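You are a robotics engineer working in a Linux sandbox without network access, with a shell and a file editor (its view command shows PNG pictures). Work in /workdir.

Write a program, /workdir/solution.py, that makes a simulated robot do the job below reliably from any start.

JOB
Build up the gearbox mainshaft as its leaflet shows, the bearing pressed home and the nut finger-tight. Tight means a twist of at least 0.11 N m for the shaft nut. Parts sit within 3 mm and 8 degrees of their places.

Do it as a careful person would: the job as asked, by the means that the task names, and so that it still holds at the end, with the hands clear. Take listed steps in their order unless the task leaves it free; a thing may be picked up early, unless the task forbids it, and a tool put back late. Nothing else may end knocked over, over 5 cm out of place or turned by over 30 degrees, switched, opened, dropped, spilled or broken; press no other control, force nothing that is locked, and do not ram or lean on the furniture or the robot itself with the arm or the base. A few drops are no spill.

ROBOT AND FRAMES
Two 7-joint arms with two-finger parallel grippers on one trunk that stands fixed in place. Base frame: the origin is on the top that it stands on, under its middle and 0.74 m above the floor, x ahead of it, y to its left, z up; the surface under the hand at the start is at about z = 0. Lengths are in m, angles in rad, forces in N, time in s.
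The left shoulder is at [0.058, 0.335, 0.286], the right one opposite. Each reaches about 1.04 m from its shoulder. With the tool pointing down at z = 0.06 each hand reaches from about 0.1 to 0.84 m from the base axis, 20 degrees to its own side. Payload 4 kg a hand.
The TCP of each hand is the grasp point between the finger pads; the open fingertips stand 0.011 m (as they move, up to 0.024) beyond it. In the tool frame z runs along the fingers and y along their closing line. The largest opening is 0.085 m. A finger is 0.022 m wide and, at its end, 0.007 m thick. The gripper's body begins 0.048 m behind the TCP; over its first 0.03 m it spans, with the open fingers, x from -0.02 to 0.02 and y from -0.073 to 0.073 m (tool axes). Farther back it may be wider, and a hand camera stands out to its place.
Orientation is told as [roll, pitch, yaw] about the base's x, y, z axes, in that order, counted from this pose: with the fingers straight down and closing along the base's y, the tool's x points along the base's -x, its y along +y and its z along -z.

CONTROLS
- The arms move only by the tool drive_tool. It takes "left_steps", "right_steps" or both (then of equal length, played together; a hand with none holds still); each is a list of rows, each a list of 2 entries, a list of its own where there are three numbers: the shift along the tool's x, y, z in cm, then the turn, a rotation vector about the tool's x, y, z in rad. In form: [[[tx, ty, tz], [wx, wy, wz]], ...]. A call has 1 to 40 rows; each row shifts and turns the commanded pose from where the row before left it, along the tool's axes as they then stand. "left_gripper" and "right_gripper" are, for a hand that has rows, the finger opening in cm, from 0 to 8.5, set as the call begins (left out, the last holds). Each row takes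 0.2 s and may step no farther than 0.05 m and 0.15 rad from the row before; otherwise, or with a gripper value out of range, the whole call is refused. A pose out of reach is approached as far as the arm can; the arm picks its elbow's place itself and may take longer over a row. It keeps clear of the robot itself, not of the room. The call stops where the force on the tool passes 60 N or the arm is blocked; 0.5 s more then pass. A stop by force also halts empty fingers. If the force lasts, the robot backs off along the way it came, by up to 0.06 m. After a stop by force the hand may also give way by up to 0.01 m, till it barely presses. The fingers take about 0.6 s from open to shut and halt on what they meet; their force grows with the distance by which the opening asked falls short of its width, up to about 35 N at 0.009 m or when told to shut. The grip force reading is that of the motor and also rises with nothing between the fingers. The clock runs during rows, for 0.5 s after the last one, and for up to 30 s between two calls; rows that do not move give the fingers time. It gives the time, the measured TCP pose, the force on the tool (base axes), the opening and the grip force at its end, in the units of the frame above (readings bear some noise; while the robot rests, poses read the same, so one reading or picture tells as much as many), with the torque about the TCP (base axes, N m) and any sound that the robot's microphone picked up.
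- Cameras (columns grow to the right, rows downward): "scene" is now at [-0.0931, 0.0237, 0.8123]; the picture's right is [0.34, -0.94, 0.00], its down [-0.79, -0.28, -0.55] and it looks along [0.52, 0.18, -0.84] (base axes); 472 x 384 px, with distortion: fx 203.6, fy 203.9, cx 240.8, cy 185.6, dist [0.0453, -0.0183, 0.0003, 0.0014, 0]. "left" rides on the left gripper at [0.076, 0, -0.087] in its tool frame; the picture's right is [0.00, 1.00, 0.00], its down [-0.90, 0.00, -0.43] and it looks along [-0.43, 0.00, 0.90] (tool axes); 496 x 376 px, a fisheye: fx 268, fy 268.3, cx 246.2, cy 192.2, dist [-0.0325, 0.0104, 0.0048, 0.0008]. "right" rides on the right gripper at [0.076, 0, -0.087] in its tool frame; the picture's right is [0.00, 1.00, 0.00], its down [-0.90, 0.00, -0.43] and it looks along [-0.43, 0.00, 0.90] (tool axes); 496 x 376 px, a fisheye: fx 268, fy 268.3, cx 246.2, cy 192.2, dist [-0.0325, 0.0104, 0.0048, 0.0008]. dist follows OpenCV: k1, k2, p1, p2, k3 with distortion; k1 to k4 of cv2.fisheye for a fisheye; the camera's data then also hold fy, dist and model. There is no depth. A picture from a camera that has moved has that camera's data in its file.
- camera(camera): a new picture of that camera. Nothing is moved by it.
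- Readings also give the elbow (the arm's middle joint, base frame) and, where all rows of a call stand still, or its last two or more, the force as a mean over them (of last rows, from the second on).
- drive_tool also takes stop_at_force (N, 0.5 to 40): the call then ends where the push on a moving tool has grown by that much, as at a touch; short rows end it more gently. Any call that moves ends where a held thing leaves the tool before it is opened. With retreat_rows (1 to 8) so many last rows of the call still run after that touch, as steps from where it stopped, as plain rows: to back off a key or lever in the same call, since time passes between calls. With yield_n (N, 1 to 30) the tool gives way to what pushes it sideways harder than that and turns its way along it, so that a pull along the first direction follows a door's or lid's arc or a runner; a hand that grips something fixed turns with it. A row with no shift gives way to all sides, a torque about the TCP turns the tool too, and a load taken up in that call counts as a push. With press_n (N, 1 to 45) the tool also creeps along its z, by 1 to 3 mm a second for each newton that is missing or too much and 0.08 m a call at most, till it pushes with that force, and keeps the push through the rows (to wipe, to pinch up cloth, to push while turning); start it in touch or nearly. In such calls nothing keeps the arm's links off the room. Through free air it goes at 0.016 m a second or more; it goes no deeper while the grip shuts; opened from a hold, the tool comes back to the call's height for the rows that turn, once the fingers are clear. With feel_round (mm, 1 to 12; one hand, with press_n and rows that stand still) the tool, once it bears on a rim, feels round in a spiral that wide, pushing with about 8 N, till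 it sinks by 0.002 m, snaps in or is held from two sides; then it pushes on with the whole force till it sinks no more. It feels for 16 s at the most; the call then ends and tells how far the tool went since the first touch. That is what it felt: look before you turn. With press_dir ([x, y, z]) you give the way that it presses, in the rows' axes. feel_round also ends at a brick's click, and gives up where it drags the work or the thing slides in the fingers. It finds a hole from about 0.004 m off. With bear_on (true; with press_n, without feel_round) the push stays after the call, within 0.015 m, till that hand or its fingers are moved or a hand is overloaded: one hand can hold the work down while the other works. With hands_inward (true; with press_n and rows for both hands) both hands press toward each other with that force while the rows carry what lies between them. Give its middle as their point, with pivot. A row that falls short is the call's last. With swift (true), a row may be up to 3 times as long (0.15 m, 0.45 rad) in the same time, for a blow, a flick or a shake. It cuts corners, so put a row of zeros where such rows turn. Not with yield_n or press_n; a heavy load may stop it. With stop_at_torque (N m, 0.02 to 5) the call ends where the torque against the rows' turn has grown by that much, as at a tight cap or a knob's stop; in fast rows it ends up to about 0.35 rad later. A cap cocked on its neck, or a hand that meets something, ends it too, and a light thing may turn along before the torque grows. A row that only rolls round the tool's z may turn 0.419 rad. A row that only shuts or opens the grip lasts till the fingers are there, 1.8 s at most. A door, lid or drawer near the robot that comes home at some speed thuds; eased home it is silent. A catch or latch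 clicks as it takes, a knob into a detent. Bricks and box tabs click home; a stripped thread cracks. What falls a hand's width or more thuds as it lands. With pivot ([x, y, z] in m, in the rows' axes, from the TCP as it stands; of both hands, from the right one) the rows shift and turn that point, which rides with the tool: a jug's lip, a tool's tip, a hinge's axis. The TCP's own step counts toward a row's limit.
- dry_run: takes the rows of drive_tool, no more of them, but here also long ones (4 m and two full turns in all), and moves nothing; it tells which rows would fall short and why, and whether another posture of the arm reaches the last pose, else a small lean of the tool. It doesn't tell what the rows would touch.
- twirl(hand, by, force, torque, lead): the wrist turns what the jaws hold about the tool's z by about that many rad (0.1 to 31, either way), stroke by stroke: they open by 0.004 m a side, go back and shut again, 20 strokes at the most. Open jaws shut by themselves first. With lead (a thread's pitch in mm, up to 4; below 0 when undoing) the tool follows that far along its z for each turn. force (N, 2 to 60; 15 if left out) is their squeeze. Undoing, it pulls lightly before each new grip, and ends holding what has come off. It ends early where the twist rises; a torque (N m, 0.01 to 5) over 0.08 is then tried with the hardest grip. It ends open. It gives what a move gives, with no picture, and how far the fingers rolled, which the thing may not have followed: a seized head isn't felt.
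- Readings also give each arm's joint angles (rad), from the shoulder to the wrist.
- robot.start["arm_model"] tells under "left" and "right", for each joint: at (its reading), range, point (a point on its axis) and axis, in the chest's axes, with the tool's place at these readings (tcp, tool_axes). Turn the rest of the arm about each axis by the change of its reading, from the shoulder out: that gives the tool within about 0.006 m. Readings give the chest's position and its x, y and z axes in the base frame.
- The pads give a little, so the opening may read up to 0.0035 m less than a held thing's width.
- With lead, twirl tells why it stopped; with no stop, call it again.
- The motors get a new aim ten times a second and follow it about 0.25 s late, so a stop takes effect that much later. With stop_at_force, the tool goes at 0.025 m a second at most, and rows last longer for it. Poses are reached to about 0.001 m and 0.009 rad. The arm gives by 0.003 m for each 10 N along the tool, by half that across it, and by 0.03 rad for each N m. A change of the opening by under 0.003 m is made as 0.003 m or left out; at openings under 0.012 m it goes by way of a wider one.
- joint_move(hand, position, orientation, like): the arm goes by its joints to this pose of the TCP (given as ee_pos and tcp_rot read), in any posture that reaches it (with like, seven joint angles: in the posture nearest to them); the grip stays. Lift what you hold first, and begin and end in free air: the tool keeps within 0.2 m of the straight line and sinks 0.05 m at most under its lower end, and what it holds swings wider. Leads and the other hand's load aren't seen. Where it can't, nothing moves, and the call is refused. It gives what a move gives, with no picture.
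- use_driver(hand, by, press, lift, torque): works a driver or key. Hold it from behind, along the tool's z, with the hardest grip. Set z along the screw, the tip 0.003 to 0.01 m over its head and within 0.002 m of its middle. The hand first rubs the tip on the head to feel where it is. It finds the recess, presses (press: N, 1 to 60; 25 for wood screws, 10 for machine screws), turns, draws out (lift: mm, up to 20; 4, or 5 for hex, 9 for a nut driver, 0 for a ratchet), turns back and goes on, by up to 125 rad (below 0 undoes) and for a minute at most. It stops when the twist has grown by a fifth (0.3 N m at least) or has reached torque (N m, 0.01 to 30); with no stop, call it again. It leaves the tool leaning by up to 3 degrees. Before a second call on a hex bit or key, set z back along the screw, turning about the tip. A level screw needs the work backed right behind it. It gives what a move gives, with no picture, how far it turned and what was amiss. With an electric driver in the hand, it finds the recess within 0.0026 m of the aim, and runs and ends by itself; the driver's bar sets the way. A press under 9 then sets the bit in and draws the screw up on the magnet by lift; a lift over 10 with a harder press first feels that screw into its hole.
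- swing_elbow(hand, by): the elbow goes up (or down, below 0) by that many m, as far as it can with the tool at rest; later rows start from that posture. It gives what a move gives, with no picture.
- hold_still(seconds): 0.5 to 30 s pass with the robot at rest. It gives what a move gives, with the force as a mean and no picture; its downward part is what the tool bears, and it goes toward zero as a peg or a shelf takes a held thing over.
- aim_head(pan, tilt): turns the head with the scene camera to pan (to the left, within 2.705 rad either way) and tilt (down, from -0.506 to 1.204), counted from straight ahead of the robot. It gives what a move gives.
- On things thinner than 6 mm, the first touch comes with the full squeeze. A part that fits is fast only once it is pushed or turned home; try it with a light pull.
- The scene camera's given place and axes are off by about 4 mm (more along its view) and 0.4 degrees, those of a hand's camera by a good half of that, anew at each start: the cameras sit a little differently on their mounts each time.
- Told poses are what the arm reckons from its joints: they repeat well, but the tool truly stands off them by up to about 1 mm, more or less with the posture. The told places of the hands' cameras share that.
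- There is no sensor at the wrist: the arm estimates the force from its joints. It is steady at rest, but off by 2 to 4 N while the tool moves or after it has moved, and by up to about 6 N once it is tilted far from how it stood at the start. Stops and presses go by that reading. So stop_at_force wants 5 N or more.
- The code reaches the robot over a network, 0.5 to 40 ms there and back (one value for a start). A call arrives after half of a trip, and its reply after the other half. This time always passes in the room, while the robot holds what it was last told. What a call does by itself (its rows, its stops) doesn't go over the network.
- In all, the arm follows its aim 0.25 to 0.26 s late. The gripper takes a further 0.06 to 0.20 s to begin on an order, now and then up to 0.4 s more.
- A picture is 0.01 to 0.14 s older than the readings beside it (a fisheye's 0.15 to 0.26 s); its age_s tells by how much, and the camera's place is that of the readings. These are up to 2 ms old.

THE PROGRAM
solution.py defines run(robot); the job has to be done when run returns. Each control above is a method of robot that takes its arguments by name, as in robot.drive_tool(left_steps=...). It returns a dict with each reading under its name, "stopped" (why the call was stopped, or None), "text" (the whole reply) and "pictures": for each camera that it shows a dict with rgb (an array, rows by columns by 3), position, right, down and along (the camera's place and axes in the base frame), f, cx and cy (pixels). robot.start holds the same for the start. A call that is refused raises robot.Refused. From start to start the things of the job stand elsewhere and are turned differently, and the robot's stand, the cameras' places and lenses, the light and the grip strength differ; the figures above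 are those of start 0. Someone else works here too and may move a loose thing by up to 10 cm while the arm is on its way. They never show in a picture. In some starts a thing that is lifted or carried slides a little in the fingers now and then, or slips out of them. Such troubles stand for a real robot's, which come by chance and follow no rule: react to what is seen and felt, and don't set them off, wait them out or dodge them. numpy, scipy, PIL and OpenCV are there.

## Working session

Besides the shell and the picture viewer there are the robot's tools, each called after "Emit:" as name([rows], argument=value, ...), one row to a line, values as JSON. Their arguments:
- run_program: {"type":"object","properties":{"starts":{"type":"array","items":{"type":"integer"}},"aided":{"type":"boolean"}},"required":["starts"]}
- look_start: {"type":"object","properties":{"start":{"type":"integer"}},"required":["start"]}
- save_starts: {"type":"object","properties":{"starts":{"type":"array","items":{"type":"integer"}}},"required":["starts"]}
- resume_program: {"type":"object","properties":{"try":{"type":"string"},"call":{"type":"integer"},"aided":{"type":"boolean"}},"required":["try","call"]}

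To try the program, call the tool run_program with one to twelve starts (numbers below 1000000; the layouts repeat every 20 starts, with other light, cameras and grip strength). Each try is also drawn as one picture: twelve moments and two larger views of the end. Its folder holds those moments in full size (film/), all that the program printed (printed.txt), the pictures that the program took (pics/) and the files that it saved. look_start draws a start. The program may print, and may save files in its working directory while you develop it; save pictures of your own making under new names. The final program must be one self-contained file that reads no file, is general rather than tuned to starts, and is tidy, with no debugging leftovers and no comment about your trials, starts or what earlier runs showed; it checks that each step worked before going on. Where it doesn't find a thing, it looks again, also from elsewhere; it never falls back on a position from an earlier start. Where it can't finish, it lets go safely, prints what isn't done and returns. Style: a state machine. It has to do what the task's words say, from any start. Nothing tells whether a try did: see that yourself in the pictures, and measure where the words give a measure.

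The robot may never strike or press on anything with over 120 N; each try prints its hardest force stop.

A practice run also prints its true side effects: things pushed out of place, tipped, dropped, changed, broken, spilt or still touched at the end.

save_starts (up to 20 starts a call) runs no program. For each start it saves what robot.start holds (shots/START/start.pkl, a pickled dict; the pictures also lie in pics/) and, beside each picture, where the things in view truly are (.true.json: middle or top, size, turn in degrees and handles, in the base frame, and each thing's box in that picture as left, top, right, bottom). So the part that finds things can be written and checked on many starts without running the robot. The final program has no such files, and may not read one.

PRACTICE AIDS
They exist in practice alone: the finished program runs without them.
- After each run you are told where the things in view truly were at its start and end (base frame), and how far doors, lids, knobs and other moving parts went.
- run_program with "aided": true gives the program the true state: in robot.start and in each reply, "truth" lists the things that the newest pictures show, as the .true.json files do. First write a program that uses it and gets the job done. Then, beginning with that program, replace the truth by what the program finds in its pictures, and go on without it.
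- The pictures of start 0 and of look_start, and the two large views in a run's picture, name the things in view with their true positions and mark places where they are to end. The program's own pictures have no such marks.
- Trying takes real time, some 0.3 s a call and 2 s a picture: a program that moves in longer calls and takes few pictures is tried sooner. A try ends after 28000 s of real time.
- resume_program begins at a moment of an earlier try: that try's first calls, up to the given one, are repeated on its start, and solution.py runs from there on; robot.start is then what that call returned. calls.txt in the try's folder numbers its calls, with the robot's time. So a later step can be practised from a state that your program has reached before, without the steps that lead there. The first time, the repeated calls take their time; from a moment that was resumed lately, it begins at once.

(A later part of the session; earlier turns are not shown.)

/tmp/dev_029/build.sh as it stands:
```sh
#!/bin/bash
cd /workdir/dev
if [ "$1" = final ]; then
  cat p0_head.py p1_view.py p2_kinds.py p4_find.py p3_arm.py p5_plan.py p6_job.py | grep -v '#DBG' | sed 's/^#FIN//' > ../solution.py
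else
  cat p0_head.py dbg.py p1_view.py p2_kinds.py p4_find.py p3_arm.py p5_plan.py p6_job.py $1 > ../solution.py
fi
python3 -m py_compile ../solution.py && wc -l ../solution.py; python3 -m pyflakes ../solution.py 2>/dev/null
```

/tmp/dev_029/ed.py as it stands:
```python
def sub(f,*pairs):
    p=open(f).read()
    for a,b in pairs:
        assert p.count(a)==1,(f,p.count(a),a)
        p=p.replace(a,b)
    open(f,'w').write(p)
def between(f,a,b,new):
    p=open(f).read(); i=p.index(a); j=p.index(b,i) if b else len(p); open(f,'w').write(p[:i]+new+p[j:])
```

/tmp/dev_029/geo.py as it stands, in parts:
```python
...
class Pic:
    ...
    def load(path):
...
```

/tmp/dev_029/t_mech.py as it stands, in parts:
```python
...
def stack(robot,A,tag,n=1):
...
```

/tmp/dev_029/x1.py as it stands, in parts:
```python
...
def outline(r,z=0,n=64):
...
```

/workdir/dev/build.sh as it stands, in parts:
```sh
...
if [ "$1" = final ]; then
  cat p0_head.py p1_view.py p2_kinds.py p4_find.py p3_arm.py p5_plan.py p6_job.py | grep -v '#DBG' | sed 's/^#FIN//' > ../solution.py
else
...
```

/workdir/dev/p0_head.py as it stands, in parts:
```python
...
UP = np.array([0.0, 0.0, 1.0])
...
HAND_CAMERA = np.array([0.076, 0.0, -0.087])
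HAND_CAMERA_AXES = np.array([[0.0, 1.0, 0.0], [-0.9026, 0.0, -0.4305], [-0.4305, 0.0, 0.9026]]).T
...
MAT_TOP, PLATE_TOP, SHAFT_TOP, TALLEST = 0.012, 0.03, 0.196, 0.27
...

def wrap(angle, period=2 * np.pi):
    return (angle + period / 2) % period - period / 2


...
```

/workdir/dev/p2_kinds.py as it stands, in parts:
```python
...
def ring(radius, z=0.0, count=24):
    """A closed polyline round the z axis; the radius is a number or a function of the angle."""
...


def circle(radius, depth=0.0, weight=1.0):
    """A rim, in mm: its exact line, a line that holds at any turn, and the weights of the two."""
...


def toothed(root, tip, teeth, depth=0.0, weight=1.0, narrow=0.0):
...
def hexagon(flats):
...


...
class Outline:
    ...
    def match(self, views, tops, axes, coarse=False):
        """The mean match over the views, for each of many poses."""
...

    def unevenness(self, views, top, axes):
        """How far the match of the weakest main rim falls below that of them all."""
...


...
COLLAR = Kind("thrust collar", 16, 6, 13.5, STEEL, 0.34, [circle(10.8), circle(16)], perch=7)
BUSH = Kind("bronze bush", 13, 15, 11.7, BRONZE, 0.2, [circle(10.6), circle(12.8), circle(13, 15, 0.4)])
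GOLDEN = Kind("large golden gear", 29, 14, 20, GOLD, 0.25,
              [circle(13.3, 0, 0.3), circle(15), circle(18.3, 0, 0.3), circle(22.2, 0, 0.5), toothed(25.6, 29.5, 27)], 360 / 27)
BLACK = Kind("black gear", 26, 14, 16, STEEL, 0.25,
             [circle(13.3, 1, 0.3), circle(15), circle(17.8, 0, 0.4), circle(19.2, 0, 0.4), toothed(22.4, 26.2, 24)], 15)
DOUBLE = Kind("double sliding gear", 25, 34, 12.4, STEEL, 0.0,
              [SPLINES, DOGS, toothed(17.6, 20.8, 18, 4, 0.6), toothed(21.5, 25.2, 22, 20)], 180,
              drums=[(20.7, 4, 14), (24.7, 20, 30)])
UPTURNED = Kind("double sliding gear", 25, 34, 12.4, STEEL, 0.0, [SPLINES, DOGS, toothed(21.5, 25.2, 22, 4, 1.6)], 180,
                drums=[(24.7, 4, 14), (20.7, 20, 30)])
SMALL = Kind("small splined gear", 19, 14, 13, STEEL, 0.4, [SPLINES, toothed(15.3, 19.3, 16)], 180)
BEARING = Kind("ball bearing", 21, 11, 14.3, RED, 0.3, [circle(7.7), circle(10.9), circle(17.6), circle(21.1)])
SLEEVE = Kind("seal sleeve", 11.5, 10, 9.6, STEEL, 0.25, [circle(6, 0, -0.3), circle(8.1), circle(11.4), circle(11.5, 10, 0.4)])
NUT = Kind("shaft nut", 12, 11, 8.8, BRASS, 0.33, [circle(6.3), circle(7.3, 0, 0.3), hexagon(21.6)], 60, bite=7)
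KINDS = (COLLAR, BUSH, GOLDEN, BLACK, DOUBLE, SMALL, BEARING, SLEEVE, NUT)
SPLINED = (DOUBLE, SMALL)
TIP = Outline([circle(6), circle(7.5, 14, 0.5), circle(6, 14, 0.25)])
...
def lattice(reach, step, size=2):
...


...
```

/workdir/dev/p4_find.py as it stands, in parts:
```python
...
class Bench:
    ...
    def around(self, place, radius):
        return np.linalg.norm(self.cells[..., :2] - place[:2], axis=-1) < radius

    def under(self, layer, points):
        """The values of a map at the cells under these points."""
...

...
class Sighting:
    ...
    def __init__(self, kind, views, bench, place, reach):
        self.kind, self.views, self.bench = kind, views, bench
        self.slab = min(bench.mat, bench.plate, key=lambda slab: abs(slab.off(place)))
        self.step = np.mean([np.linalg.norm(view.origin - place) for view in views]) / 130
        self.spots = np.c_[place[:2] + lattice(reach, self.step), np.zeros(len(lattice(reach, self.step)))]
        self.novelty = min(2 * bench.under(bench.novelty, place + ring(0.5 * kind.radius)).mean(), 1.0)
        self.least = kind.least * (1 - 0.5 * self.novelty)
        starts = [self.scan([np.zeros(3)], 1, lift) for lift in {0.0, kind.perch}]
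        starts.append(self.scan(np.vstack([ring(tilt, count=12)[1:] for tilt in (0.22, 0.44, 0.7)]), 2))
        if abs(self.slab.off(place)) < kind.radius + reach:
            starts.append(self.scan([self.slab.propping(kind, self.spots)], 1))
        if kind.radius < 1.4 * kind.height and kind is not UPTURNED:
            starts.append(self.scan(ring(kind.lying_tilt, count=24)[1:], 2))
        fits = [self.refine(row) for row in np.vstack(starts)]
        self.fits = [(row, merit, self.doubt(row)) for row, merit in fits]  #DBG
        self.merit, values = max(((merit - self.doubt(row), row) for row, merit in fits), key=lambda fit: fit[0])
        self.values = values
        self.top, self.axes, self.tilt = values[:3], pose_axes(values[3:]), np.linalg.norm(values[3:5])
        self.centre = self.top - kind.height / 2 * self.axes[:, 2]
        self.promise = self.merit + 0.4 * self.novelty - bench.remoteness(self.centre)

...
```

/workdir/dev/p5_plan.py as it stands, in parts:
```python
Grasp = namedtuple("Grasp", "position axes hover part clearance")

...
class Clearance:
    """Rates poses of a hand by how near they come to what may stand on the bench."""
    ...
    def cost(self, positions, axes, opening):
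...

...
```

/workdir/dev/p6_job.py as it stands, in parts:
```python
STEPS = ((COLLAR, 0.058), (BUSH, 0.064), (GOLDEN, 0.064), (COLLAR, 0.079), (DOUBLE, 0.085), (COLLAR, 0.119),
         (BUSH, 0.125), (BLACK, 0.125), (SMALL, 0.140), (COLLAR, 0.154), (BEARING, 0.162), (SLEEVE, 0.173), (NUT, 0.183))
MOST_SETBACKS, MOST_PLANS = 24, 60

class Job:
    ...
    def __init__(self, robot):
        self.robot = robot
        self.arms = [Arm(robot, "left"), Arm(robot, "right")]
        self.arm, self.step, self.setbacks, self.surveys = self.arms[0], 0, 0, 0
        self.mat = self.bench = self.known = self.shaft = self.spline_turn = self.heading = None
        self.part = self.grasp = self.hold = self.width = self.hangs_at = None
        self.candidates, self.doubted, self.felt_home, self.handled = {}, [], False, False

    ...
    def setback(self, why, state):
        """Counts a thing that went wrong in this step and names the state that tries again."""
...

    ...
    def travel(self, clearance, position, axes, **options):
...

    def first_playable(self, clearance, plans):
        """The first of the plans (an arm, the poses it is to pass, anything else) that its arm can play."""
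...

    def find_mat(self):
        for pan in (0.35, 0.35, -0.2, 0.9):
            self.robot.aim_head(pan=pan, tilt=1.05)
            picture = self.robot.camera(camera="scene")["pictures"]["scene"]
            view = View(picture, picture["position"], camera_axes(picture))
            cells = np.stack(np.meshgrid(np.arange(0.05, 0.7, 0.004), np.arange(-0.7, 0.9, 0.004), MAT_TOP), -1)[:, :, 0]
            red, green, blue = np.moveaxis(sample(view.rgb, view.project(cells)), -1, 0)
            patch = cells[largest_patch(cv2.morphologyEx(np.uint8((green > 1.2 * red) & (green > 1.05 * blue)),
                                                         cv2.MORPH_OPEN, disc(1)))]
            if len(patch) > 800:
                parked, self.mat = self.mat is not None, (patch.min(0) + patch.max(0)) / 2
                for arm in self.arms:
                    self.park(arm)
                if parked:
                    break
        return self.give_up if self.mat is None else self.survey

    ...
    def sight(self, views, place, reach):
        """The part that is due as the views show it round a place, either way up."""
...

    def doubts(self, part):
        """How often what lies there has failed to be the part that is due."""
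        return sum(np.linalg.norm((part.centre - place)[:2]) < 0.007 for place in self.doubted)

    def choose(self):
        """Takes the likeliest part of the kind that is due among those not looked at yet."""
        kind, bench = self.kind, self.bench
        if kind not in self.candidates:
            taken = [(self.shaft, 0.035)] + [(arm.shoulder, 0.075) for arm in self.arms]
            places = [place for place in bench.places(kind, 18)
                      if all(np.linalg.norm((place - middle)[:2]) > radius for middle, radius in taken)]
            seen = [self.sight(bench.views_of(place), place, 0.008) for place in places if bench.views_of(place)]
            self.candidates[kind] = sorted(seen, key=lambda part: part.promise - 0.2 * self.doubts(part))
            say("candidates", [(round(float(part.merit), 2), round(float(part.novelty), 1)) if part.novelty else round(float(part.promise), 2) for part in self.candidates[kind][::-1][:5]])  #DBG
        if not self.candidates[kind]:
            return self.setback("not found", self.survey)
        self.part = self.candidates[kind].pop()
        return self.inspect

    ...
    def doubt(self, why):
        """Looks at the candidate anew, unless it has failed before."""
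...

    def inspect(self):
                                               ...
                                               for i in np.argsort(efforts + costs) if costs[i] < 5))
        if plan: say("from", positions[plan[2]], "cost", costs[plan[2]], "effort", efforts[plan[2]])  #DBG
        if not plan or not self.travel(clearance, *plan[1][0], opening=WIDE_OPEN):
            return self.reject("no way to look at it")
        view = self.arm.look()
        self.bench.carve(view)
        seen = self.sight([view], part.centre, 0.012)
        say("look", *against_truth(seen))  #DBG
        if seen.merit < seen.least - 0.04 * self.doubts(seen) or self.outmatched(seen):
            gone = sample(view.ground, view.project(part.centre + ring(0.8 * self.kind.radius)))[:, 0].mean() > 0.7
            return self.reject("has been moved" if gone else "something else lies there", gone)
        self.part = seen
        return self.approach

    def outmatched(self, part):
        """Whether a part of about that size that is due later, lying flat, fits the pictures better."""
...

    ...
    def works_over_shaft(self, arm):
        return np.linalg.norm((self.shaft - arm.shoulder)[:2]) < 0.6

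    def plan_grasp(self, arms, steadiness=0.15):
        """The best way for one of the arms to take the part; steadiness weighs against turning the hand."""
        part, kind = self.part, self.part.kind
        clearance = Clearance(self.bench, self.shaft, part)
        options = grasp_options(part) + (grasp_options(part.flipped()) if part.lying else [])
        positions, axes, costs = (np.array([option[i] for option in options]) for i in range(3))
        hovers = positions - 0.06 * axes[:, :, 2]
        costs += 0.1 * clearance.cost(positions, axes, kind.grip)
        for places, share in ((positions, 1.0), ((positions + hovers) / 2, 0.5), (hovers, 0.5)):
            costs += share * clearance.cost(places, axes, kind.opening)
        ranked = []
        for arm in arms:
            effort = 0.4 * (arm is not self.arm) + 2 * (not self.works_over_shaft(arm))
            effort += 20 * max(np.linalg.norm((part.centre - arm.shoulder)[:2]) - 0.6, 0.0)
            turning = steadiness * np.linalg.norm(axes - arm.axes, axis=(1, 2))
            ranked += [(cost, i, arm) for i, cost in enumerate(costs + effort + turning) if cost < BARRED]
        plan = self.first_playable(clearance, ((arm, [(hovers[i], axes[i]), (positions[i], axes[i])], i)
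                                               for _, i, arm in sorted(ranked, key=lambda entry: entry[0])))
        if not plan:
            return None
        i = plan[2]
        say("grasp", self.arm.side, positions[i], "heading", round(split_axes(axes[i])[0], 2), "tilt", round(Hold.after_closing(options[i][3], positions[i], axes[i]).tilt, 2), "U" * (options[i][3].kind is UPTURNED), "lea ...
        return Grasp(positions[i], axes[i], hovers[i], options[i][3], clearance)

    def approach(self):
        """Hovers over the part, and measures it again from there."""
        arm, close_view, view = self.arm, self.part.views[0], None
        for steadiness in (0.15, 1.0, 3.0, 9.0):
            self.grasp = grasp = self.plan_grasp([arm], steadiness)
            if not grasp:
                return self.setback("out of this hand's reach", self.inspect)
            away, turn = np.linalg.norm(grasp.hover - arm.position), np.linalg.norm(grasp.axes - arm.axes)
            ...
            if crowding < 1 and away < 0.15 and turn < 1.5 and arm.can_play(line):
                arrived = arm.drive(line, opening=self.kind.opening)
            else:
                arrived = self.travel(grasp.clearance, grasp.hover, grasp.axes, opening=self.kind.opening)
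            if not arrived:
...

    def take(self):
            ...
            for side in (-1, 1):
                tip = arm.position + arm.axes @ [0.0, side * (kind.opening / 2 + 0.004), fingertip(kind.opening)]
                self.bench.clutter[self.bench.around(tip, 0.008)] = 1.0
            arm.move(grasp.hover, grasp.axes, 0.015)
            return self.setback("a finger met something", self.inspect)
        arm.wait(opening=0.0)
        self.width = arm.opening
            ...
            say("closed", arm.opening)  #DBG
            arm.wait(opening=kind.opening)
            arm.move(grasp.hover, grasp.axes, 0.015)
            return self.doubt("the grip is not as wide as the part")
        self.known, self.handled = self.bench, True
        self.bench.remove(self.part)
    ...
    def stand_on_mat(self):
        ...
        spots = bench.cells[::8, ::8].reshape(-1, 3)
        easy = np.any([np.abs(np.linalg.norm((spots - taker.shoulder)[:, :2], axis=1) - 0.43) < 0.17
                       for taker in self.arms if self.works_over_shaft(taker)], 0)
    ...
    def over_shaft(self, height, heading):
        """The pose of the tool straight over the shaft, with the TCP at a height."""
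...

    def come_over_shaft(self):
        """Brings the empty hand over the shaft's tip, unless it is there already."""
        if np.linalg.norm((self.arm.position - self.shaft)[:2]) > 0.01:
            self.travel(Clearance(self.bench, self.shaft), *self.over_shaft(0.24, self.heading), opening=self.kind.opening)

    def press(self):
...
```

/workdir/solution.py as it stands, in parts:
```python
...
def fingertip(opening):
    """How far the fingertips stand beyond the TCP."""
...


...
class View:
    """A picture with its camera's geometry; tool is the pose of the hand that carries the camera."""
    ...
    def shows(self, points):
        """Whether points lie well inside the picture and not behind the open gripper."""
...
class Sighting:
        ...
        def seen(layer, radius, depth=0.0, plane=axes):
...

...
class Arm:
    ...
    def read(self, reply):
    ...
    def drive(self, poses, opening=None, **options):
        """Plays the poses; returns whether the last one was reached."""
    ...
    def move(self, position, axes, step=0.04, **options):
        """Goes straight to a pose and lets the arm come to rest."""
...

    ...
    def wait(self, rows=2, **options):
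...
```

View /workdir/runs/031_start180/film.png

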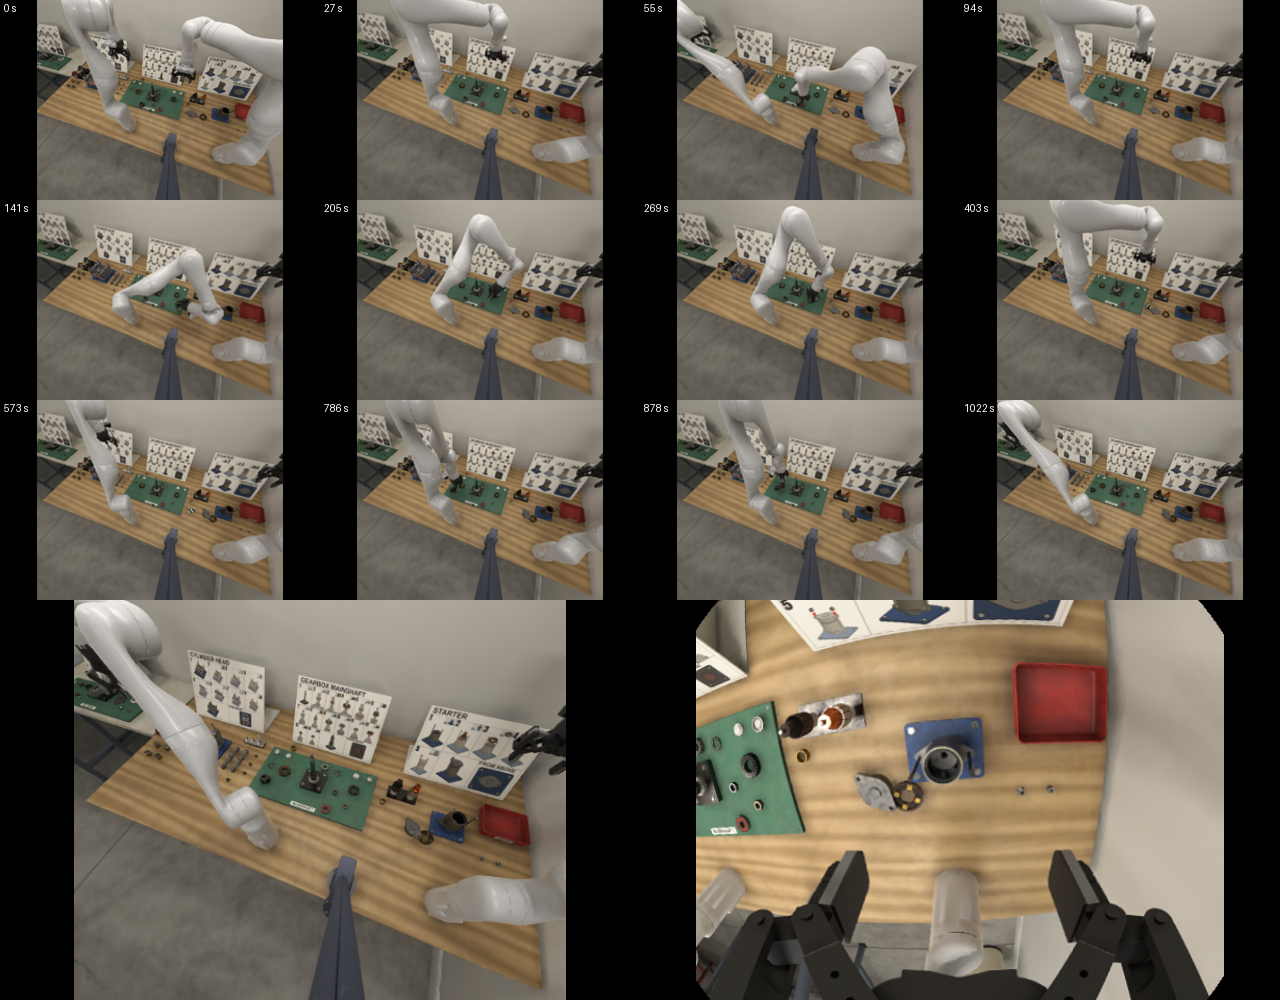

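```bash
cd /workdir/runs; python3 - <<'E'
import re,glob
rows=[]
for f in sorted(glob.glob('03[01]_*/debug.txt'))+sorted(glob.glob('02[0-8]_*/debug.txt')):
    cur=None
    for l in open(f):
        m=re.match(r'\[(\d+) ([^\]]+)\]',l)
        if m: cur=m.group(2)
        m=re.search(r'look merit (\S+) \[(.*?)\] tilt (\d+) err \[(.*?)\] true tilt (\d+)',l)
        if m:
            e=sum(float(x)**2 for x in m.group(4).split())**.5
            rows.append((cur,float(m.group(1)),int(m.group(3)),e,int(m.group(5)),f[:12]))
for k in sorted({r[0] for r in rows}):
    L=[r for r in rows if r[0]==k and r[2]>65]
    print(k,'lying TRUE',sorted((r[1]) for r in L if r[3]<12 and r[5][:3]>='030'),'FALSE',sorted(r[1] for r in L if r[3]>=12 and r[5][:3]>='030'))
L=[r for r in rows if r[0]=='double sliding gear' and r[2]<=65]
print('double upright true',sorted(r[1] for r in L if r[3]<12)[:15],len(L),'false',sorted(r[1] for r in L if r[3]>=12))
E
```

```text
Traceback (most recent call last):
  File "<stdin>", line 12, in <module>
TypeError: '<' not supported between instances of 'str' and 'NoneType'
```

```bash
cd /workdir/runs/031_start183; grep -v SLID debug.txt | cut -c1-200 | grep -n "" | sed -n 1,400p | grep -A45 -m1 "THROWN (\[0.3" | head -70
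```

```text
23:     THROWN ([0.3, -0.056, 0.023], 90)
24:[12 shaft nut] survey t=88 real=81 pic=12 mem=289
25:     unwind right [ 0.298 -0.563  0.377] [-2.904, -0.171, -1.871, 1.557, -0.166, 1.541, 0.279]
26:     unwound [ 0.298 -0.562  0.381] [-1.052, 0.051, -0.291, 1.573, 0.012, 1.517, 0.002] None
27:     stand [0.315 0.052 0.196] 0.007 0.656 [0.306 0.049 0.   ] [0.27  0.141]
28:[12 shaft nut] choose t=124 real=114 pic=20 mem=362
29:     candidates [(0.22, 1.0), 0.52, (-0.04, 0.9), (-0.04, 1.0), (0.08, 0.5)]
30:[12 shaft nut] inspect t=124 real=124 pic=20 mem=362
31:     grasp left [ 0.3   -0.053  0.043] heading -1.25 tilt -1.4  lean 0.15 cost 16.0
32:     from [ 0.229 -0.042  0.076] cost 0.0 effort 1.056
33:     look merit 0.49 [ 0.3   -0.056  0.023] tilt 91 err [ 0.5 -0.3  0.3] true tilt 90
34:[12 shaft nut] approach t=141 real=131 pic=21 mem=362
35:     grasp left [ 0.3   -0.053  0.043] heading -1.25 tilt -1.4  lean 0.16 cost 15.9
36:     hover merit 0.49 [ 0.3   -0.056  0.023] tilt 91 err [ 0.5 -0.3  0.3] true tilt 90
37:     grasp left [ 0.3   -0.053  0.043] heading -1.25 tilt -1.4  lean 0.16 cost 15.9
38:[12 shaft nut] take t=146 real=134 pic=22 mem=362
39:     SETBACK a finger met something
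40:[12 shaft nut] inspect t=152 real=137 pic=22 mem=362
41:     grasp left [ 0.3   -0.053  0.043] heading -1.25 tilt -1.4  lean 0.16 cost 18.2
42:     from [ 0.229 -0.042  0.076] cost 0.0 effort 1.056
43:     look merit 0.48 [ 0.3   -0.056  0.023] tilt 91 err [ 0.1 -0.2  0.1] true tilt 90
44:[12 shaft nut] approach t=156 real=141 pic=23 mem=362
45:     grasp left [ 0.299 -0.053  0.042] heading -1.26 tilt -1.4  lean 0.15 cost 17.5
46:     hover merit 0.48 [ 0.3   -0.056  0.023] tilt 91 err [ 0.1 -0.2  0.1] true tilt 90
47:     grasp left [ 0.299 -0.053  0.042] heading -1.26 tilt -1.4  lean 0.15 cost 17.5
48:[12 shaft nut] take t=162 real=144 pic=24 mem=362
49:     SETBACK a finger met something
50:[12 shaft nut] inspect t=168 real=147 pic=24 mem=362
51:     grasp left [ 0.299 -0.053  0.042] heading -1.26 tilt -1.4  lean 0.15 cost 17.6
52:     from [ 0.228 -0.042  0.076] cost 0.0 effort 1.058
53:     look merit 0.49 [ 0.3   -0.056  0.023] tilt 89 err [ 0.2 -0.4  0.2] true tilt 90
54:[12 shaft nut] approach t=172 real=150 pic=25 mem=362
55:     grasp left [ 0.299 -0.054  0.042] heading -1.25 tilt -1.4  lean 0.16 cost 18.3
56:     hover merit 0.49 [ 0.3   -0.056  0.023] tilt 89 err [ 0.2 -0.4  0.2] true tilt 90
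57:     grasp left [ 0.299 -0.054  0.042] heading -1.25 tilt -1.4  lean 0.16 cost 18.3
58:[12 shaft nut] take t=177 real=154 pic=26 mem=362
59:     SETBACK a finger met something
60:[12 shaft nut] inspect t=184 real=157 pic=26 mem=362
61:     grasp left [ 0.299 -0.054  0.042] heading -1.25 tilt -1.4  lean 0.16 cost 18.3
62:     from [ 0.225 -0.031  0.076] cost 0.0 effort 1.056
63:     look merit 0.5 [ 0.3   -0.056  0.023] tilt 87 err [ 0.5 -0.4 -0.2] true tilt 90
64:[12 shaft nut] approach t=188 real=161 pic=27 mem=362
65:     grasp left [ 0.301 -0.059  0.042] heading -1.25 tilt 1.4  lean 0.12 cost 19.1
66:     hover merit 0.5 [ 0.3   -0.056  0.023] tilt 87 err [ 0.5 -0.4 -0.2] true tilt 90
67:     grasp left [ 0.301 -0.059  0.042] heading -1.25 tilt 1.4  lean 0.12 cost 19.1
68:[12 shaft nut] take t=192 real=163 pic=28 mem=362
```

```bash
cd /workdir/runs; cat > /workdir/dev/z13.py <<'E'
import re,glob
rows=[]
for f in sorted(glob.glob('/workdir/runs/0[23]*/debug.txt')):
    cur=None
    for l in open(f):
        m=re.match(r'\[(\d+) ([^\]]+)\]',l)
        if m: cur=m.group(2)
        m=re.search(r'look merit (\S+) \[(.*?)\] tilt (\d+) err \[(.*?)\] true tilt (\d+)',l)
        if m and cur:
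            e=sum(float(x)**2 for x in m.group(4).split())**.5
            rows.append((cur,float(m.group(1)),int(m.group(3)),e,int(m.group(5)),f.split('/')[3]))
for k in sorted({r[0] for r in rows}):
    L=[r for r in rows if r[0]==k and r[2]>65 and r[5][:3]>='030']
    print(k,'lying TRUE',sorted(set((r[1]) for r in L if r[3]<12)),'FALSE',sorted(r[1] for r in L if r[3]>=12))
L=[r for r in rows if r[0]=='double sliding gear' and r[2]<=65 and r[5][:3]>='024']
print('double upright true',sorted((r[1],r[2],r[5]) for r in L if r[3]<12)[:15],len(L),'false',sorted(r[1] for r in L if r[3]>=12))
E
python3 /workdir/dev/z13.py; cd 031_start183; ls pics | sed -n 40,60p
```

```text
ball bearing lying TRUE [] FALSE []
black gear lying TRUE [] FALSE []
bronze bush lying TRUE [] FALSE []
double sliding gear lying TRUE [-0.24, 0.05, 0.19, 0.22, 0.23, 0.24, 0.25, 0.27, 0.28, 0.29, 0.3, 0.32, 0.33, 0.34, 0.38, 0.39, 0.4, 0.41, 0.42, 0.43, 0.46] FALSE [-0.91, -0.74, -0.7, -0.64, -0.64, -0.58, -0.57, -0.51, -0.45, -0.44, -0.41, -0.38, -0.38, -0.35, -0.35, -0.34, -0.33, -0.17, -0.16, -0.11, -0.11, -0.11, -0.09, -0.09, -0.08, -0.08, -0.07, -0.07, -0.07, -0.07, -0.07, -0.06, -0.06, -0.06, -0.06, -0.05, -0.05, -0.03, -0.03, -0.02, -0.02, -0.02, -0.01, 0.0, 0.02, 0.03, 0.04, 0.09]
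large golden gear lying TRUE [] FALSE []
seal sleeve lying TRUE [0.52] FALSE [-0.52, 0.04, 0.09]
shaft nut lying TRUE [-0.38, -0.17, -0.05, 0.01, 0.02, 0.13, 0.18, 0.25, 0.26, 0.33, 0.35, 0.37, 0.38, 0.39, 0.4, 0.41, 0.42, 0.43, 0.44, 0.45, 0.46, 0.47, 0.48, 0.49, 0.5, 0.51, 0.52, 0.53] FALSE [-0.61, -0.47, -0.44, -0.37, -0.35, -0.32, -0.31, -0.31, -0.31, -0.3, -0.28, -0.21, -0.14, -0.08, -0.04, -0.03, -0.02, 0.02, 0.04, 0.08]
small splined gear lying TRUE [0.53, 0.7] FALSE [0.05]
thrust collar lying TRUE [] FALSE []
double upright true [(-0.02, 0, '028_start189'), (0.06, 20, '024_start155'), (0.08, 23, '024_start155'), (0.13, 0, '028_start184'), (0.16, 0, '025_start165'), (0.18, 0, '031_start189'), (0.18, 13, '030_start183'), (0.19, 0, '028_start187'), (0.2, 12, '024_start141'), (0.23, 0, '030_start187'), (0.25, 0, '031_start189'), (0.28, 0, '031_start189'), (0.28, 29, '028_start189'), (0.3, 1, '030_start186'), (0.31, 1, '028_start180')] 146 false [-0.21, -0.17, -0.09, -0.08, -0.08, -0.07, 0.11, 0.14, 0.14, 0.17, 0.18, 0.18, 0.18, 0.18, 0.19, 0.19, 0.2, 0.2, 0.2, 0.42]
071_right.png
073_right.json
073_right.png
077_left.json
077_left.png
080_left.json
080_left.png
082_left.json
082_left.png
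084_left.json
084_left.png
089_left.json
089_left.png
093_left.json
093_left.png
104_left.json
104_left.png
107_left.json
107_left.png
118_left.json
118_left.png
```

```bash
cd /workdir/runs/031_start180; python3 - <<'E'
import pickle,numpy as np
L=pickle.load(open('log.pkl','rb'))
last={}
for i,e in enumerate(L):
    for t in e['truth'] or []:
        if t['name'].startswith('sm '):
            k=t['name']; c=np.array(t['centre'])
            if k in('sm cover','sm brushes') and (k not in last or np.linalg.norm(c-last[k])>0.002): print(i,e['state'],k,c); last[k]=c
E
cd ../031_start183; python3 - <<'E'
import sys; sys.path.insert(0,'/workdir/dev')
import pickle,cv2,numpy as np
L=pickle.load(open('log.pkl','rb'))
a=[cv2.imdecode(L[i]['pic']['rgb'],1)[...,::-1] for i in (20,21)]
L=pickle.load(open('../031_start180/log.pkl','rb'))
b=[cv2.imdecode(L[i]['pic']['rgb'],1)[...,::-1] for i in (50,60)]
cv2.imwrite('/workdir/pics/m.png',np.vstack([np.hstack(a),np.hstack(b)]))
E
```

```text
(no output)
```

View /workdir/pics/m.png

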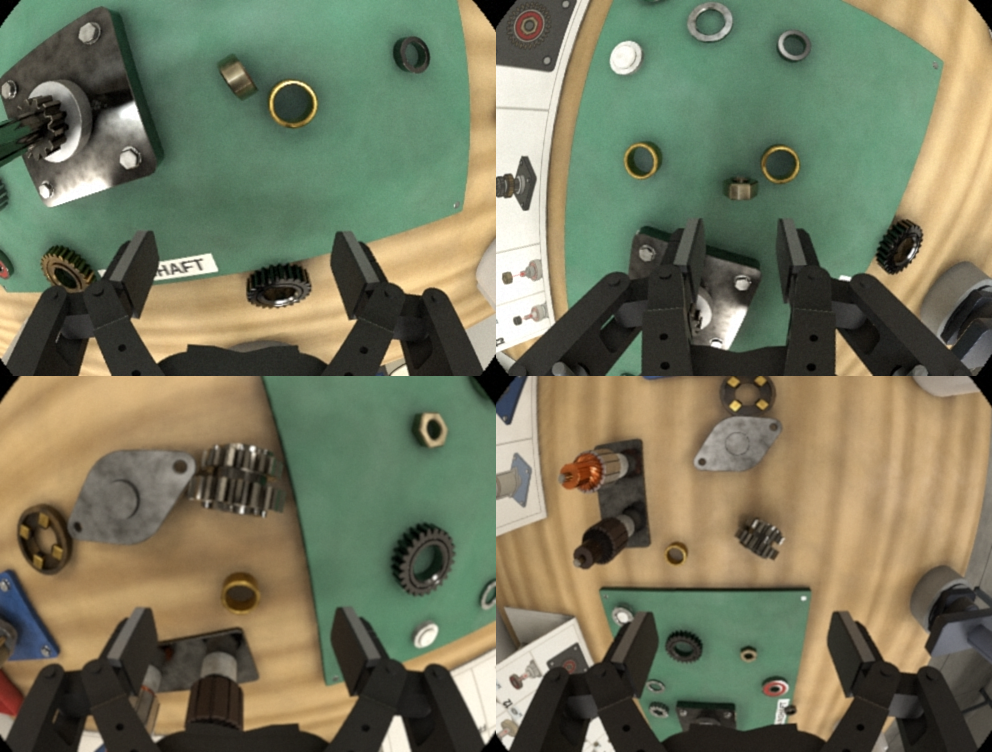

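```bash
cd /workdir/dev; python3 - <<'E'
from ed import *
sub('p5_plan.py',('"position axes hover part clearance"','"position axes hover opening part clearance"'))
sub('p6_job.py',
('self.arm, self.step, self.setbacks, self.surveys = self.arms[0], 0, 0, 0','self.arm, self.step, self.setbacks, self.surveys, self.bumps = self.arms[0], 0, 0, 0, 0'),
('''        """The best way for one of the arms to take the part; steadiness weighs against turning the hand."""
        part, kind = self.part, self.part.kind
        clearance = Clearance(self.bench, self.shaft, part)
''','''        """The best way for one of the arms to take the part; steadiness weighs against turning the hand.

        After a finger has met something, every other try is made with the fingers less far open.
        """
        part, kind = self.part, self.part.kind
        clearance, opening = Clearance(self.bench, self.shaft, part), kind.opening - 0.008 * (self.bumps % 2)
'''),
('costs += share * clearance.cost(places, axes, kind.opening)','costs += share * clearance.cost(places, axes, opening)'),
('Grasp(positions[i], axes[i], hovers[i], options[i][3], clearance)','Grasp(positions[i], axes[i], hovers[i], opening, options[i][3], clearance)'),
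('arrived = arm.drive(line, opening=self.kind.opening)','arrived = arm.drive(line, opening=grasp.opening)'),
('grasp.hover, grasp.axes, opening=self.kind.opening)','grasp.hover, grasp.axes, opening=grasp.opening)'),
('[0.0, side * (kind.opening / 2 + 0.004), fingertip(kind.opening)]','[0.0, side * (grasp.opening / 2 + 0.004), fingertip(grasp.opening)]'),
('''            arm.move(grasp.hover, grasp.axes, 0.015)
            return self.setback("a finger met something"''','''            arm.move(grasp.hover, grasp.axes, 0.015)
            self.bumps += 1
            return self.setback("a finger met something"'''),
('''            arm.wait(opening=kind.opening)
            arm.move(grasp.hover, grasp.axes, 0.015)
            return self.doubt(''','''            arm.wait(opening=grasp.opening)
            arm.move(grasp.hover, grasp.axes, 0.015)
            return self.doubt('''),
('self.known, self.handled = self.bench, True','self.known, self.handled, self.bumps = self.bench, True, 0'),
('''        if seen.merit < seen.least - 0.04 * self.doubts(seen) or self.outmatched(seen):''',
'''        least = max(seen.least - 0.04 * self.doubts(seen), LEAST_LYING if seen.lying else -1.0)
        if seen.merit < least or self.outmatched(seen):'''),
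('MOST_SETBACKS, MOST_PLANS = 24, 60','MOST_SETBACKS, MOST_PLANS, LEAST_LYING = 24, 60, 0.13'),
)
E
./build.sh final; awk 'length>120' ../solution.py | wc -l; awk '{print length}' ../solution.py | sort -n | tail -3; grep -n "DBG\|FIN" ../solution.py
```

```text
1377 ../solution.py
24
128
130
130
```

```bash
cd /workdir/dev; for f in p0_head p1_view p2_kinds p4_find p3_arm p5_plan p6_job; do grep -v '#DBG' $f.py | sed 's/^#FIN//' | awk -v f=$f 'length>120{print f": "$0}'; done; python3 - <<'E'
import re
s=open('/workdir/solution.py').read()
names=set(re.findall(r'^(?:def|class) (\w+)',s,re.M))|set(re.findall(r'^    def (\w+)',s,re.M))|set(re.findall(r'\b([A-Z][A-Z_]{2,})\b',s))|set(re.findall(r'self\.(\w+)',s))
print([n for n in names if len(re.findall(r'\b'+n+r'\b',s))<2])
E
```

```text
p2_kinds:         self.hull, self.body = (np.vstack([ring(radius - inset, -depth, 12)[1:] for radius, *depths in drums for depth in depths])
p2_kinds:                                 for inset, drums in ((0.002, [*self.drums, (self.face, self.height)]), (0.003, self.drums)))
p2_kinds:               [circle(13.3, 0, 0.3), circle(15), circle(18.3, 0, 0.3), circle(22.2, 0, 0.5), toothed(25.6, 29.5, 27)], 360 / 27)
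p2_kinds:              [circle(13.3, 1, 0.3), circle(15), circle(17.8, 0, 0.4), circle(19.2, 0, 0.4), toothed(22.4, 26.2, 24)], 15)
p2_kinds: SLEEVE = Kind("seal sleeve", 11.5, 10, 9.6, STEEL, 0.25, [circle(6, 0, -0.3), circle(8.1), circle(11.4), circle(11.5, 10, 0.4)])
p2_kinds:     view = View(dict(pictures[0], rgb=np.mean([picture["rgb"] for picture in pictures], 0)), HAND_CAMERA, HAND_CAMERA_AXES)
p4_find:         row, column = (np.clip((points[..., i] - self.cells[0, 0, i]) / self.STEP + 0.5, 0, layer.shape[i] - 1) for i in (0, 1))
p4_find:         showing = sorted((view for view in self.views if view.shows(place)), key=lambda view: np.linalg.norm(view.origin - place))
p4_find:     rows = np.array([[*place, turn] for place in guess[:2] + lattice(0.012, 0.003) for turn in np.arange(-7, 8) * np.pi / 30])
p4_find:     """How well the views show a part on the shaft, at most so far off its axis, with its foot at each of the heights."""
p4_find:             doubt = 0.6 * kind.outline.unevenness(self.views, row[:3], axes) + 0.5 * max(glow + 0.2, 0.0) * (not kind.perch)
p3_arm:         return View(picture, self.position + self.axes @ self.eye, self.axes @ HAND_CAMERA_AXES, (self.position, self.axes))
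p3_arm:             self.read(self.robot.joint_move(hand=self.side, position=position.tolist(), orientation=orientation.tolist(),
p5_plan:         at_shaft = (np.linalg.norm((points - self.shaft)[..., :2], axis=-1) < 0.02) & (points[..., 2] < SHAFT_TOP + 0.004)
p5_plan:         tall = (self.bench.under(self.maps[..., 2], under) >= TALLEST) & (under[..., 0] > self.bench.mat.centre[0] + 0.15)
p5_plan:         return cls(part.kind, axes.T @ (part.top - position) * [1, 0, 1], tilt, np.arctan2(upright[1, 0], upright[0, 0]))
p5_plan:             return self.kind.outline.match(views, rows[:, :3], axes, coarse) - 0.15 * np.tanh(change) - 100 * beyond_pads
p5_plan:         slides = believed + [[x, 0.0, z, tilt, 0.0] for x, z in lattice(0.014, 0.0015) for tilt in np.arange(-3, 4) * 0.2]
p5_plan:         """The pose of the tool that puts the part down: so that it comes to stand, or on its side if it is upside down."""
p6_job:          (BUSH, 0.125), (BLACK, 0.125), (SMALL, 0.140), (COLLAR, 0.154), (BEARING, 0.162), (SLEEVE, 0.173), (NUT, 0.183))
p6_job:             cells = np.stack(np.meshgrid(np.arange(0.05, 0.7, 0.004), np.arange(-0.7, 0.9, 0.004), MAT_TOP), -1)[:, :, 0]
p6_job:         for heading, tilt, distance in product(np.arange(24) * np.pi / 12, (0.0, 0.25, 0.5), (0.14, 0.17, 0.21, 0.27, 0.36)):
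p6_job:         plan = self.first_playable(clearance, ((arm, [(positions[i] + 0.04 * UP, axes[i]), (positions[i], axes[i])], spots[i])
p6_job:             self.travel(Clearance(self.bench, self.shaft), *self.over_shaft(0.24, self.heading), opening=self.kind.opening)
['KINDS', 'CC_STAT_AREA', 'INTER_CUBIC', 'INTER_LINEAR']
```

```bash
cd /workdir/dev; cp -r /workdir/dev /tmp/dev_031 2>/dev/null; python3 - <<'E'
from ed import *
sub('p2_kinds.py',
('''        self.hull, self.body = (np.vstack([ring(radius - inset, -depth, 12)[1:] for radius, *depths in drums for depth in depths])
                                for inset, drums in ((0.002, [*self.drums, (self.face, self.height)]), (0.003, self.drums)))
''','''        rims = [(radius, depth) for radius, *depths in self.drums for depth in depths]
        self.hull = np.vstack([ring(r - 0.002, -depth, 12)[1:] for r, depth in rims + [(self.face, self.height)]])
        self.body = np.vstack([ring(r - 0.003, -depth, 12)[1:] for r, depth in rims])
'''),
('''toothed(25.6, 29.5, 27)], 360 / 27)''','''toothed(25.6, 29.5, 27)],
              period=360 / 27)'''),
('''toothed(22.4, 26.2, 24)], 15)''','''toothed(22.4, 26.2, 24)],
             period=15)'''),
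('''toothed(21.5, 25.2, 22, 20)], 180,
              drums=''','''toothed(21.5, 25.2, 22, 20)],
              period=180, drums='''),
('''toothed(21.5, 25.2, 22, 4, 1.6)], 180,
                drums=''','''toothed(21.5, 25.2, 22, 4, 1.6)],
                period=180, drums='''),
('toothed(15.3, 19.3, 16)], 180)','toothed(15.3, 19.3, 16)], period=180)'),
('''STEEL, 0.25, [circle(6, 0, -0.3), circle(8.1)''','''STEEL, 0.25,
              [circle(6, 0, -0.3), circle(8.1)'''),
('''[circle(6.3), circle(7.3, 0, 0.3), hexagon(21.6)], 60, bite=7)''','''[circle(6.3), circle(7.3, 0, 0.3), hexagon(21.6)],
           period=60, bite=7)'''),
('''KINDS = (COLLAR, BUSH, GOLDEN, BLACK, DOUBLE, SMALL, BEARING, SLEEVE, NUT)
''','''KINDS = (COLLAR, BUSH, GOLDEN, BLACK, DOUBLE, SMALL, BEARING, SLEEVE, NUT)  #DBG
'''),
('''    view = View(dict(pictures[0], rgb=np.mean([picture["rgb"] for picture in pictures], 0)), HAND_CAMERA, HAND_CAMERA_AXES)
''','''    mean = dict(pictures[0], rgb=np.mean([picture["rgb"] for picture in pictures], 0))
    view = View(mean, HAND_CAMERA, HAND_CAMERA_AXES)
'''),
)
sub('p4_find.py',
('''        row, column = (np.clip((points[..., i] - self.cells[0, 0, i]) / self.STEP + 0.5, 0, layer.shape[i] - 1) for i in (0, 1))
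''','''        row, column = (np.clip((points[..., i] - self.cells[0, 0, i]) / self.STEP + 0.5, 0, layer.shape[i] - 1)
                       for i in (0, 1))
'''),
('''        showing = sorted((view for view in self.views if view.shows(place)), key=lambda view: np.linalg.norm(view.origin - place))
''','''        showing = [view for view in self.views if view.shows(place)]
        showing.sort(key=lambda view: np.linalg.norm(view.origin - place))
'''),
('''    rows = np.array([[*place, turn] for place in guess[:2] + lattice(0.012, 0.003) for turn in np.arange(-7, 8) * np.pi / 30])
''','''    rows = np.array([[*place, turn] for place in guess[:2] + lattice(0.012, 0.003)
                     for turn in np.arange(-7, 8) * np.pi / 30])
'''),
('''"""How well the views show a part on the shaft, at most so far off its axis, with its foot at each of the heights."""''',
 '''"""How well the views show a part on the shaft, within the play, with its foot at each of the heights."""'''),
('''            doubt = 0.6 * kind.outline.unevenness(self.views, row[:3], axes) + 0.5 * max(glow + 0.2, 0.0) * (not kind.perch)
''','''            doubt = 0.6 * kind.outline.unevenness(self.views, row[:3], axes)
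            doubt += 0.5 * max(glow + 0.2, 0.0) * (not kind.perch)
'''),
('''        self.values = values
''','''        self.values = values  #DBG
'''),
)
sub('p3_arm.py',
('''        return View(picture, self.position + self.axes @ self.eye, self.axes @ HAND_CAMERA_AXES, (self.position, self.axes))
''','''        tool = self.position, self.axes
        return View(picture, self.position + self.axes @ self.eye, self.axes @ HAND_CAMERA_AXES, tool)
'''),
('''            self.read(self.robot.joint_move(hand=self.side, position=position.tolist(), orientation=orientation.tolist(),
                                            like=plain))
''','''            self.read(self.robot.joint_move(hand=self.side, position=position.tolist(),
                                            orientation=orientation.tolist(), like=plain))
'''),
)
sub('p5_plan.py',
('''        at_shaft = (np.linalg.norm((points - self.shaft)[..., :2], axis=-1) < 0.02) & (points[..., 2] < SHAFT_TOP + 0.004)
''','''        at_shaft = (apart(points, self.shaft) < 0.02) & (points[..., 2] < SHAFT_TOP + 0.004)
'''),
('''        tall = (self.bench.under(self.maps[..., 2], under) >= TALLEST) & (under[..., 0] > self.bench.mat.centre[0] + 0.15)
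''','''        behind_mat = under[..., 0] > self.bench.mat.centre[0] + 0.15
        tall = behind_mat & (self.bench.under(self.maps[..., 2], under) >= TALLEST)
'''),
('''        return cls(part.kind, axes.T @ (part.top - position) * [1, 0, 1], tilt, np.arctan2(upright[1, 0], upright[0, 0]))
''','''        top = axes.T @ (part.top - position) * [1, 0, 1]
        return cls(part.kind, top, tilt, np.arctan2(upright[1, 0], upright[0, 0]))
'''),
('''            return self.kind.outline.match(views, rows[:, :3], axes, coarse) - 0.15 * np.tanh(change) - 100 * beyond_pads
''','''            match = self.kind.outline.match(views, rows[:, :3], axes, coarse)
            return match - 0.15 * np.tanh(change) - 100 * beyond_pads
'''),
('''        slides = believed + [[x, 0.0, z, tilt, 0.0] for x, z in lattice(0.014, 0.0015) for tilt in np.arange(-3, 4) * 0.2]
''','''        slides = believed + [[x, 0.0, z, tilt, 0.0] for x, z in lattice(0.014, 0.0015)
                             for tilt in np.arange(-3, 4) * 0.2]
'''),
('''"""The pose of the tool that puts the part down: so that it comes to stand, or on its side if it is upside down."""''',
 '''"""The pose of the tool that puts the part down: to stand, or on its side if it is upside down."""'''),
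)
sub('p0_head.py',
('''def wrap(''','''def apart(a, b):
    """The distance of places as seen from above."""
    return np.linalg.norm(a[..., :2] - b[..., :2], axis=-1)


def wrap('''))
sub('p4_find.py',
('return np.linalg.norm(self.cells[..., :2] - place[:2], axis=-1) < radius','return apart(self.cells, place) < radius'))
sub('p6_job.py',
('''STEPS = ((COLLAR, 0.058), (BUSH, 0.064), (GOLDEN, 0.064), (COLLAR, 0.079), (DOUBLE, 0.085), (COLLAR, 0.119),
         (BUSH, 0.125), (BLACK, 0.125), (SMALL, 0.140), (COLLAR, 0.154), (BEARING, 0.162), (SLEEVE, 0.173), (NUT, 0.183))
''','''# The leaflet's order, each part with the height of its foot once it is in place.
STEPS = ((COLLAR, 0.058), (BUSH, 0.064), (GOLDEN, 0.064), (COLLAR, 0.079), (DOUBLE, 0.085),
         (COLLAR, 0.119), (BUSH, 0.125), (BLACK, 0.125), (SMALL, 0.140), (COLLAR, 0.154),
         (BEARING, 0.162), (SLEEVE, 0.173), (NUT, 0.183))
'''),
('''            cells = np.stack(np.meshgrid(np.arange(0.05, 0.7, 0.004), np.arange(-0.7, 0.9, 0.004), MAT_TOP), -1)[:, :, 0]
''',''),
('''    def find_mat(self):
''','''    def find_mat(self):
        """Finds the green mat with the head's camera, and again once the arms are out of its sight."""
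        cells = np.stack(np.meshgrid(np.arange(0.05, 0.7, 0.004), np.arange(-0.7, 0.9, 0.004), MAT_TOP), -1)[:, :, 0]
'''),
('''        for heading, tilt, distance in product(np.arange(24) * np.pi / 12, (0.0, 0.25, 0.5), (0.14, 0.17, 0.21, 0.27, 0.36)):
''','''        distances = 0.14, 0.17, 0.21, 0.27, 0.36
        for heading, tilt, distance in product(np.arange(24) * np.pi / 12, (0.0, 0.25, 0.5), distances):
'''),
('''        plan = self.first_playable(clearance, ((arm, [(positions[i] + 0.04 * UP, axes[i]), (positions[i], axes[i])], spots[i])
                                               for i in np.argsort(costs)))
''','''        plans = ((arm, [(positions[i] + 0.04 * UP, axes[i]), (positions[i], axes[i])], spots[i])
                 for i in np.argsort(costs))
        plan = self.first_playable(clearance, plans)
'''),
('''        if np.linalg.norm((self.arm.position - self.shaft)[:2]) > 0.01:
            self.travel(Clearance(self.bench, self.shaft), *self.over_shaft(0.24, self.heading), opening=self.kind.opening)
''','''        if apart(self.arm.position, self.shaft) > 0.01:
            clearance = Clearance(self.bench, self.shaft)
            self.travel(clearance, *self.over_shaft(0.24, self.heading), opening=self.kind.opening)
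'''),
('sum(np.linalg.norm((part.centre - place)[:2]) < 0.007 for','sum(apart(part.centre, place) < 0.007 for'),
('all(np.linalg.norm((place - middle)[:2]) > radius for','all(apart(place, middle) > radius for'),
('return np.linalg.norm((self.shaft - arm.shoulder)[:2]) < 0.6','return apart(self.shaft, arm.shoulder) < 0.6'),
('max(np.linalg.norm((part.centre - arm.shoulder)[:2]) - 0.6, 0.0)','max(apart(part.centre, arm.shoulder) - 0.6, 0.0)'),
('np.abs(np.linalg.norm((spots - taker.shoulder)[:, :2], axis=1) - 0.43)','np.abs(apart(spots, taker.shoulder) - 0.43)'),
)
E
./build.sh final; awk 'length>120' ../solution.py; grep -n "DBG\|FIN" ../solution.py
```

```text
1401 ../solution.py
```

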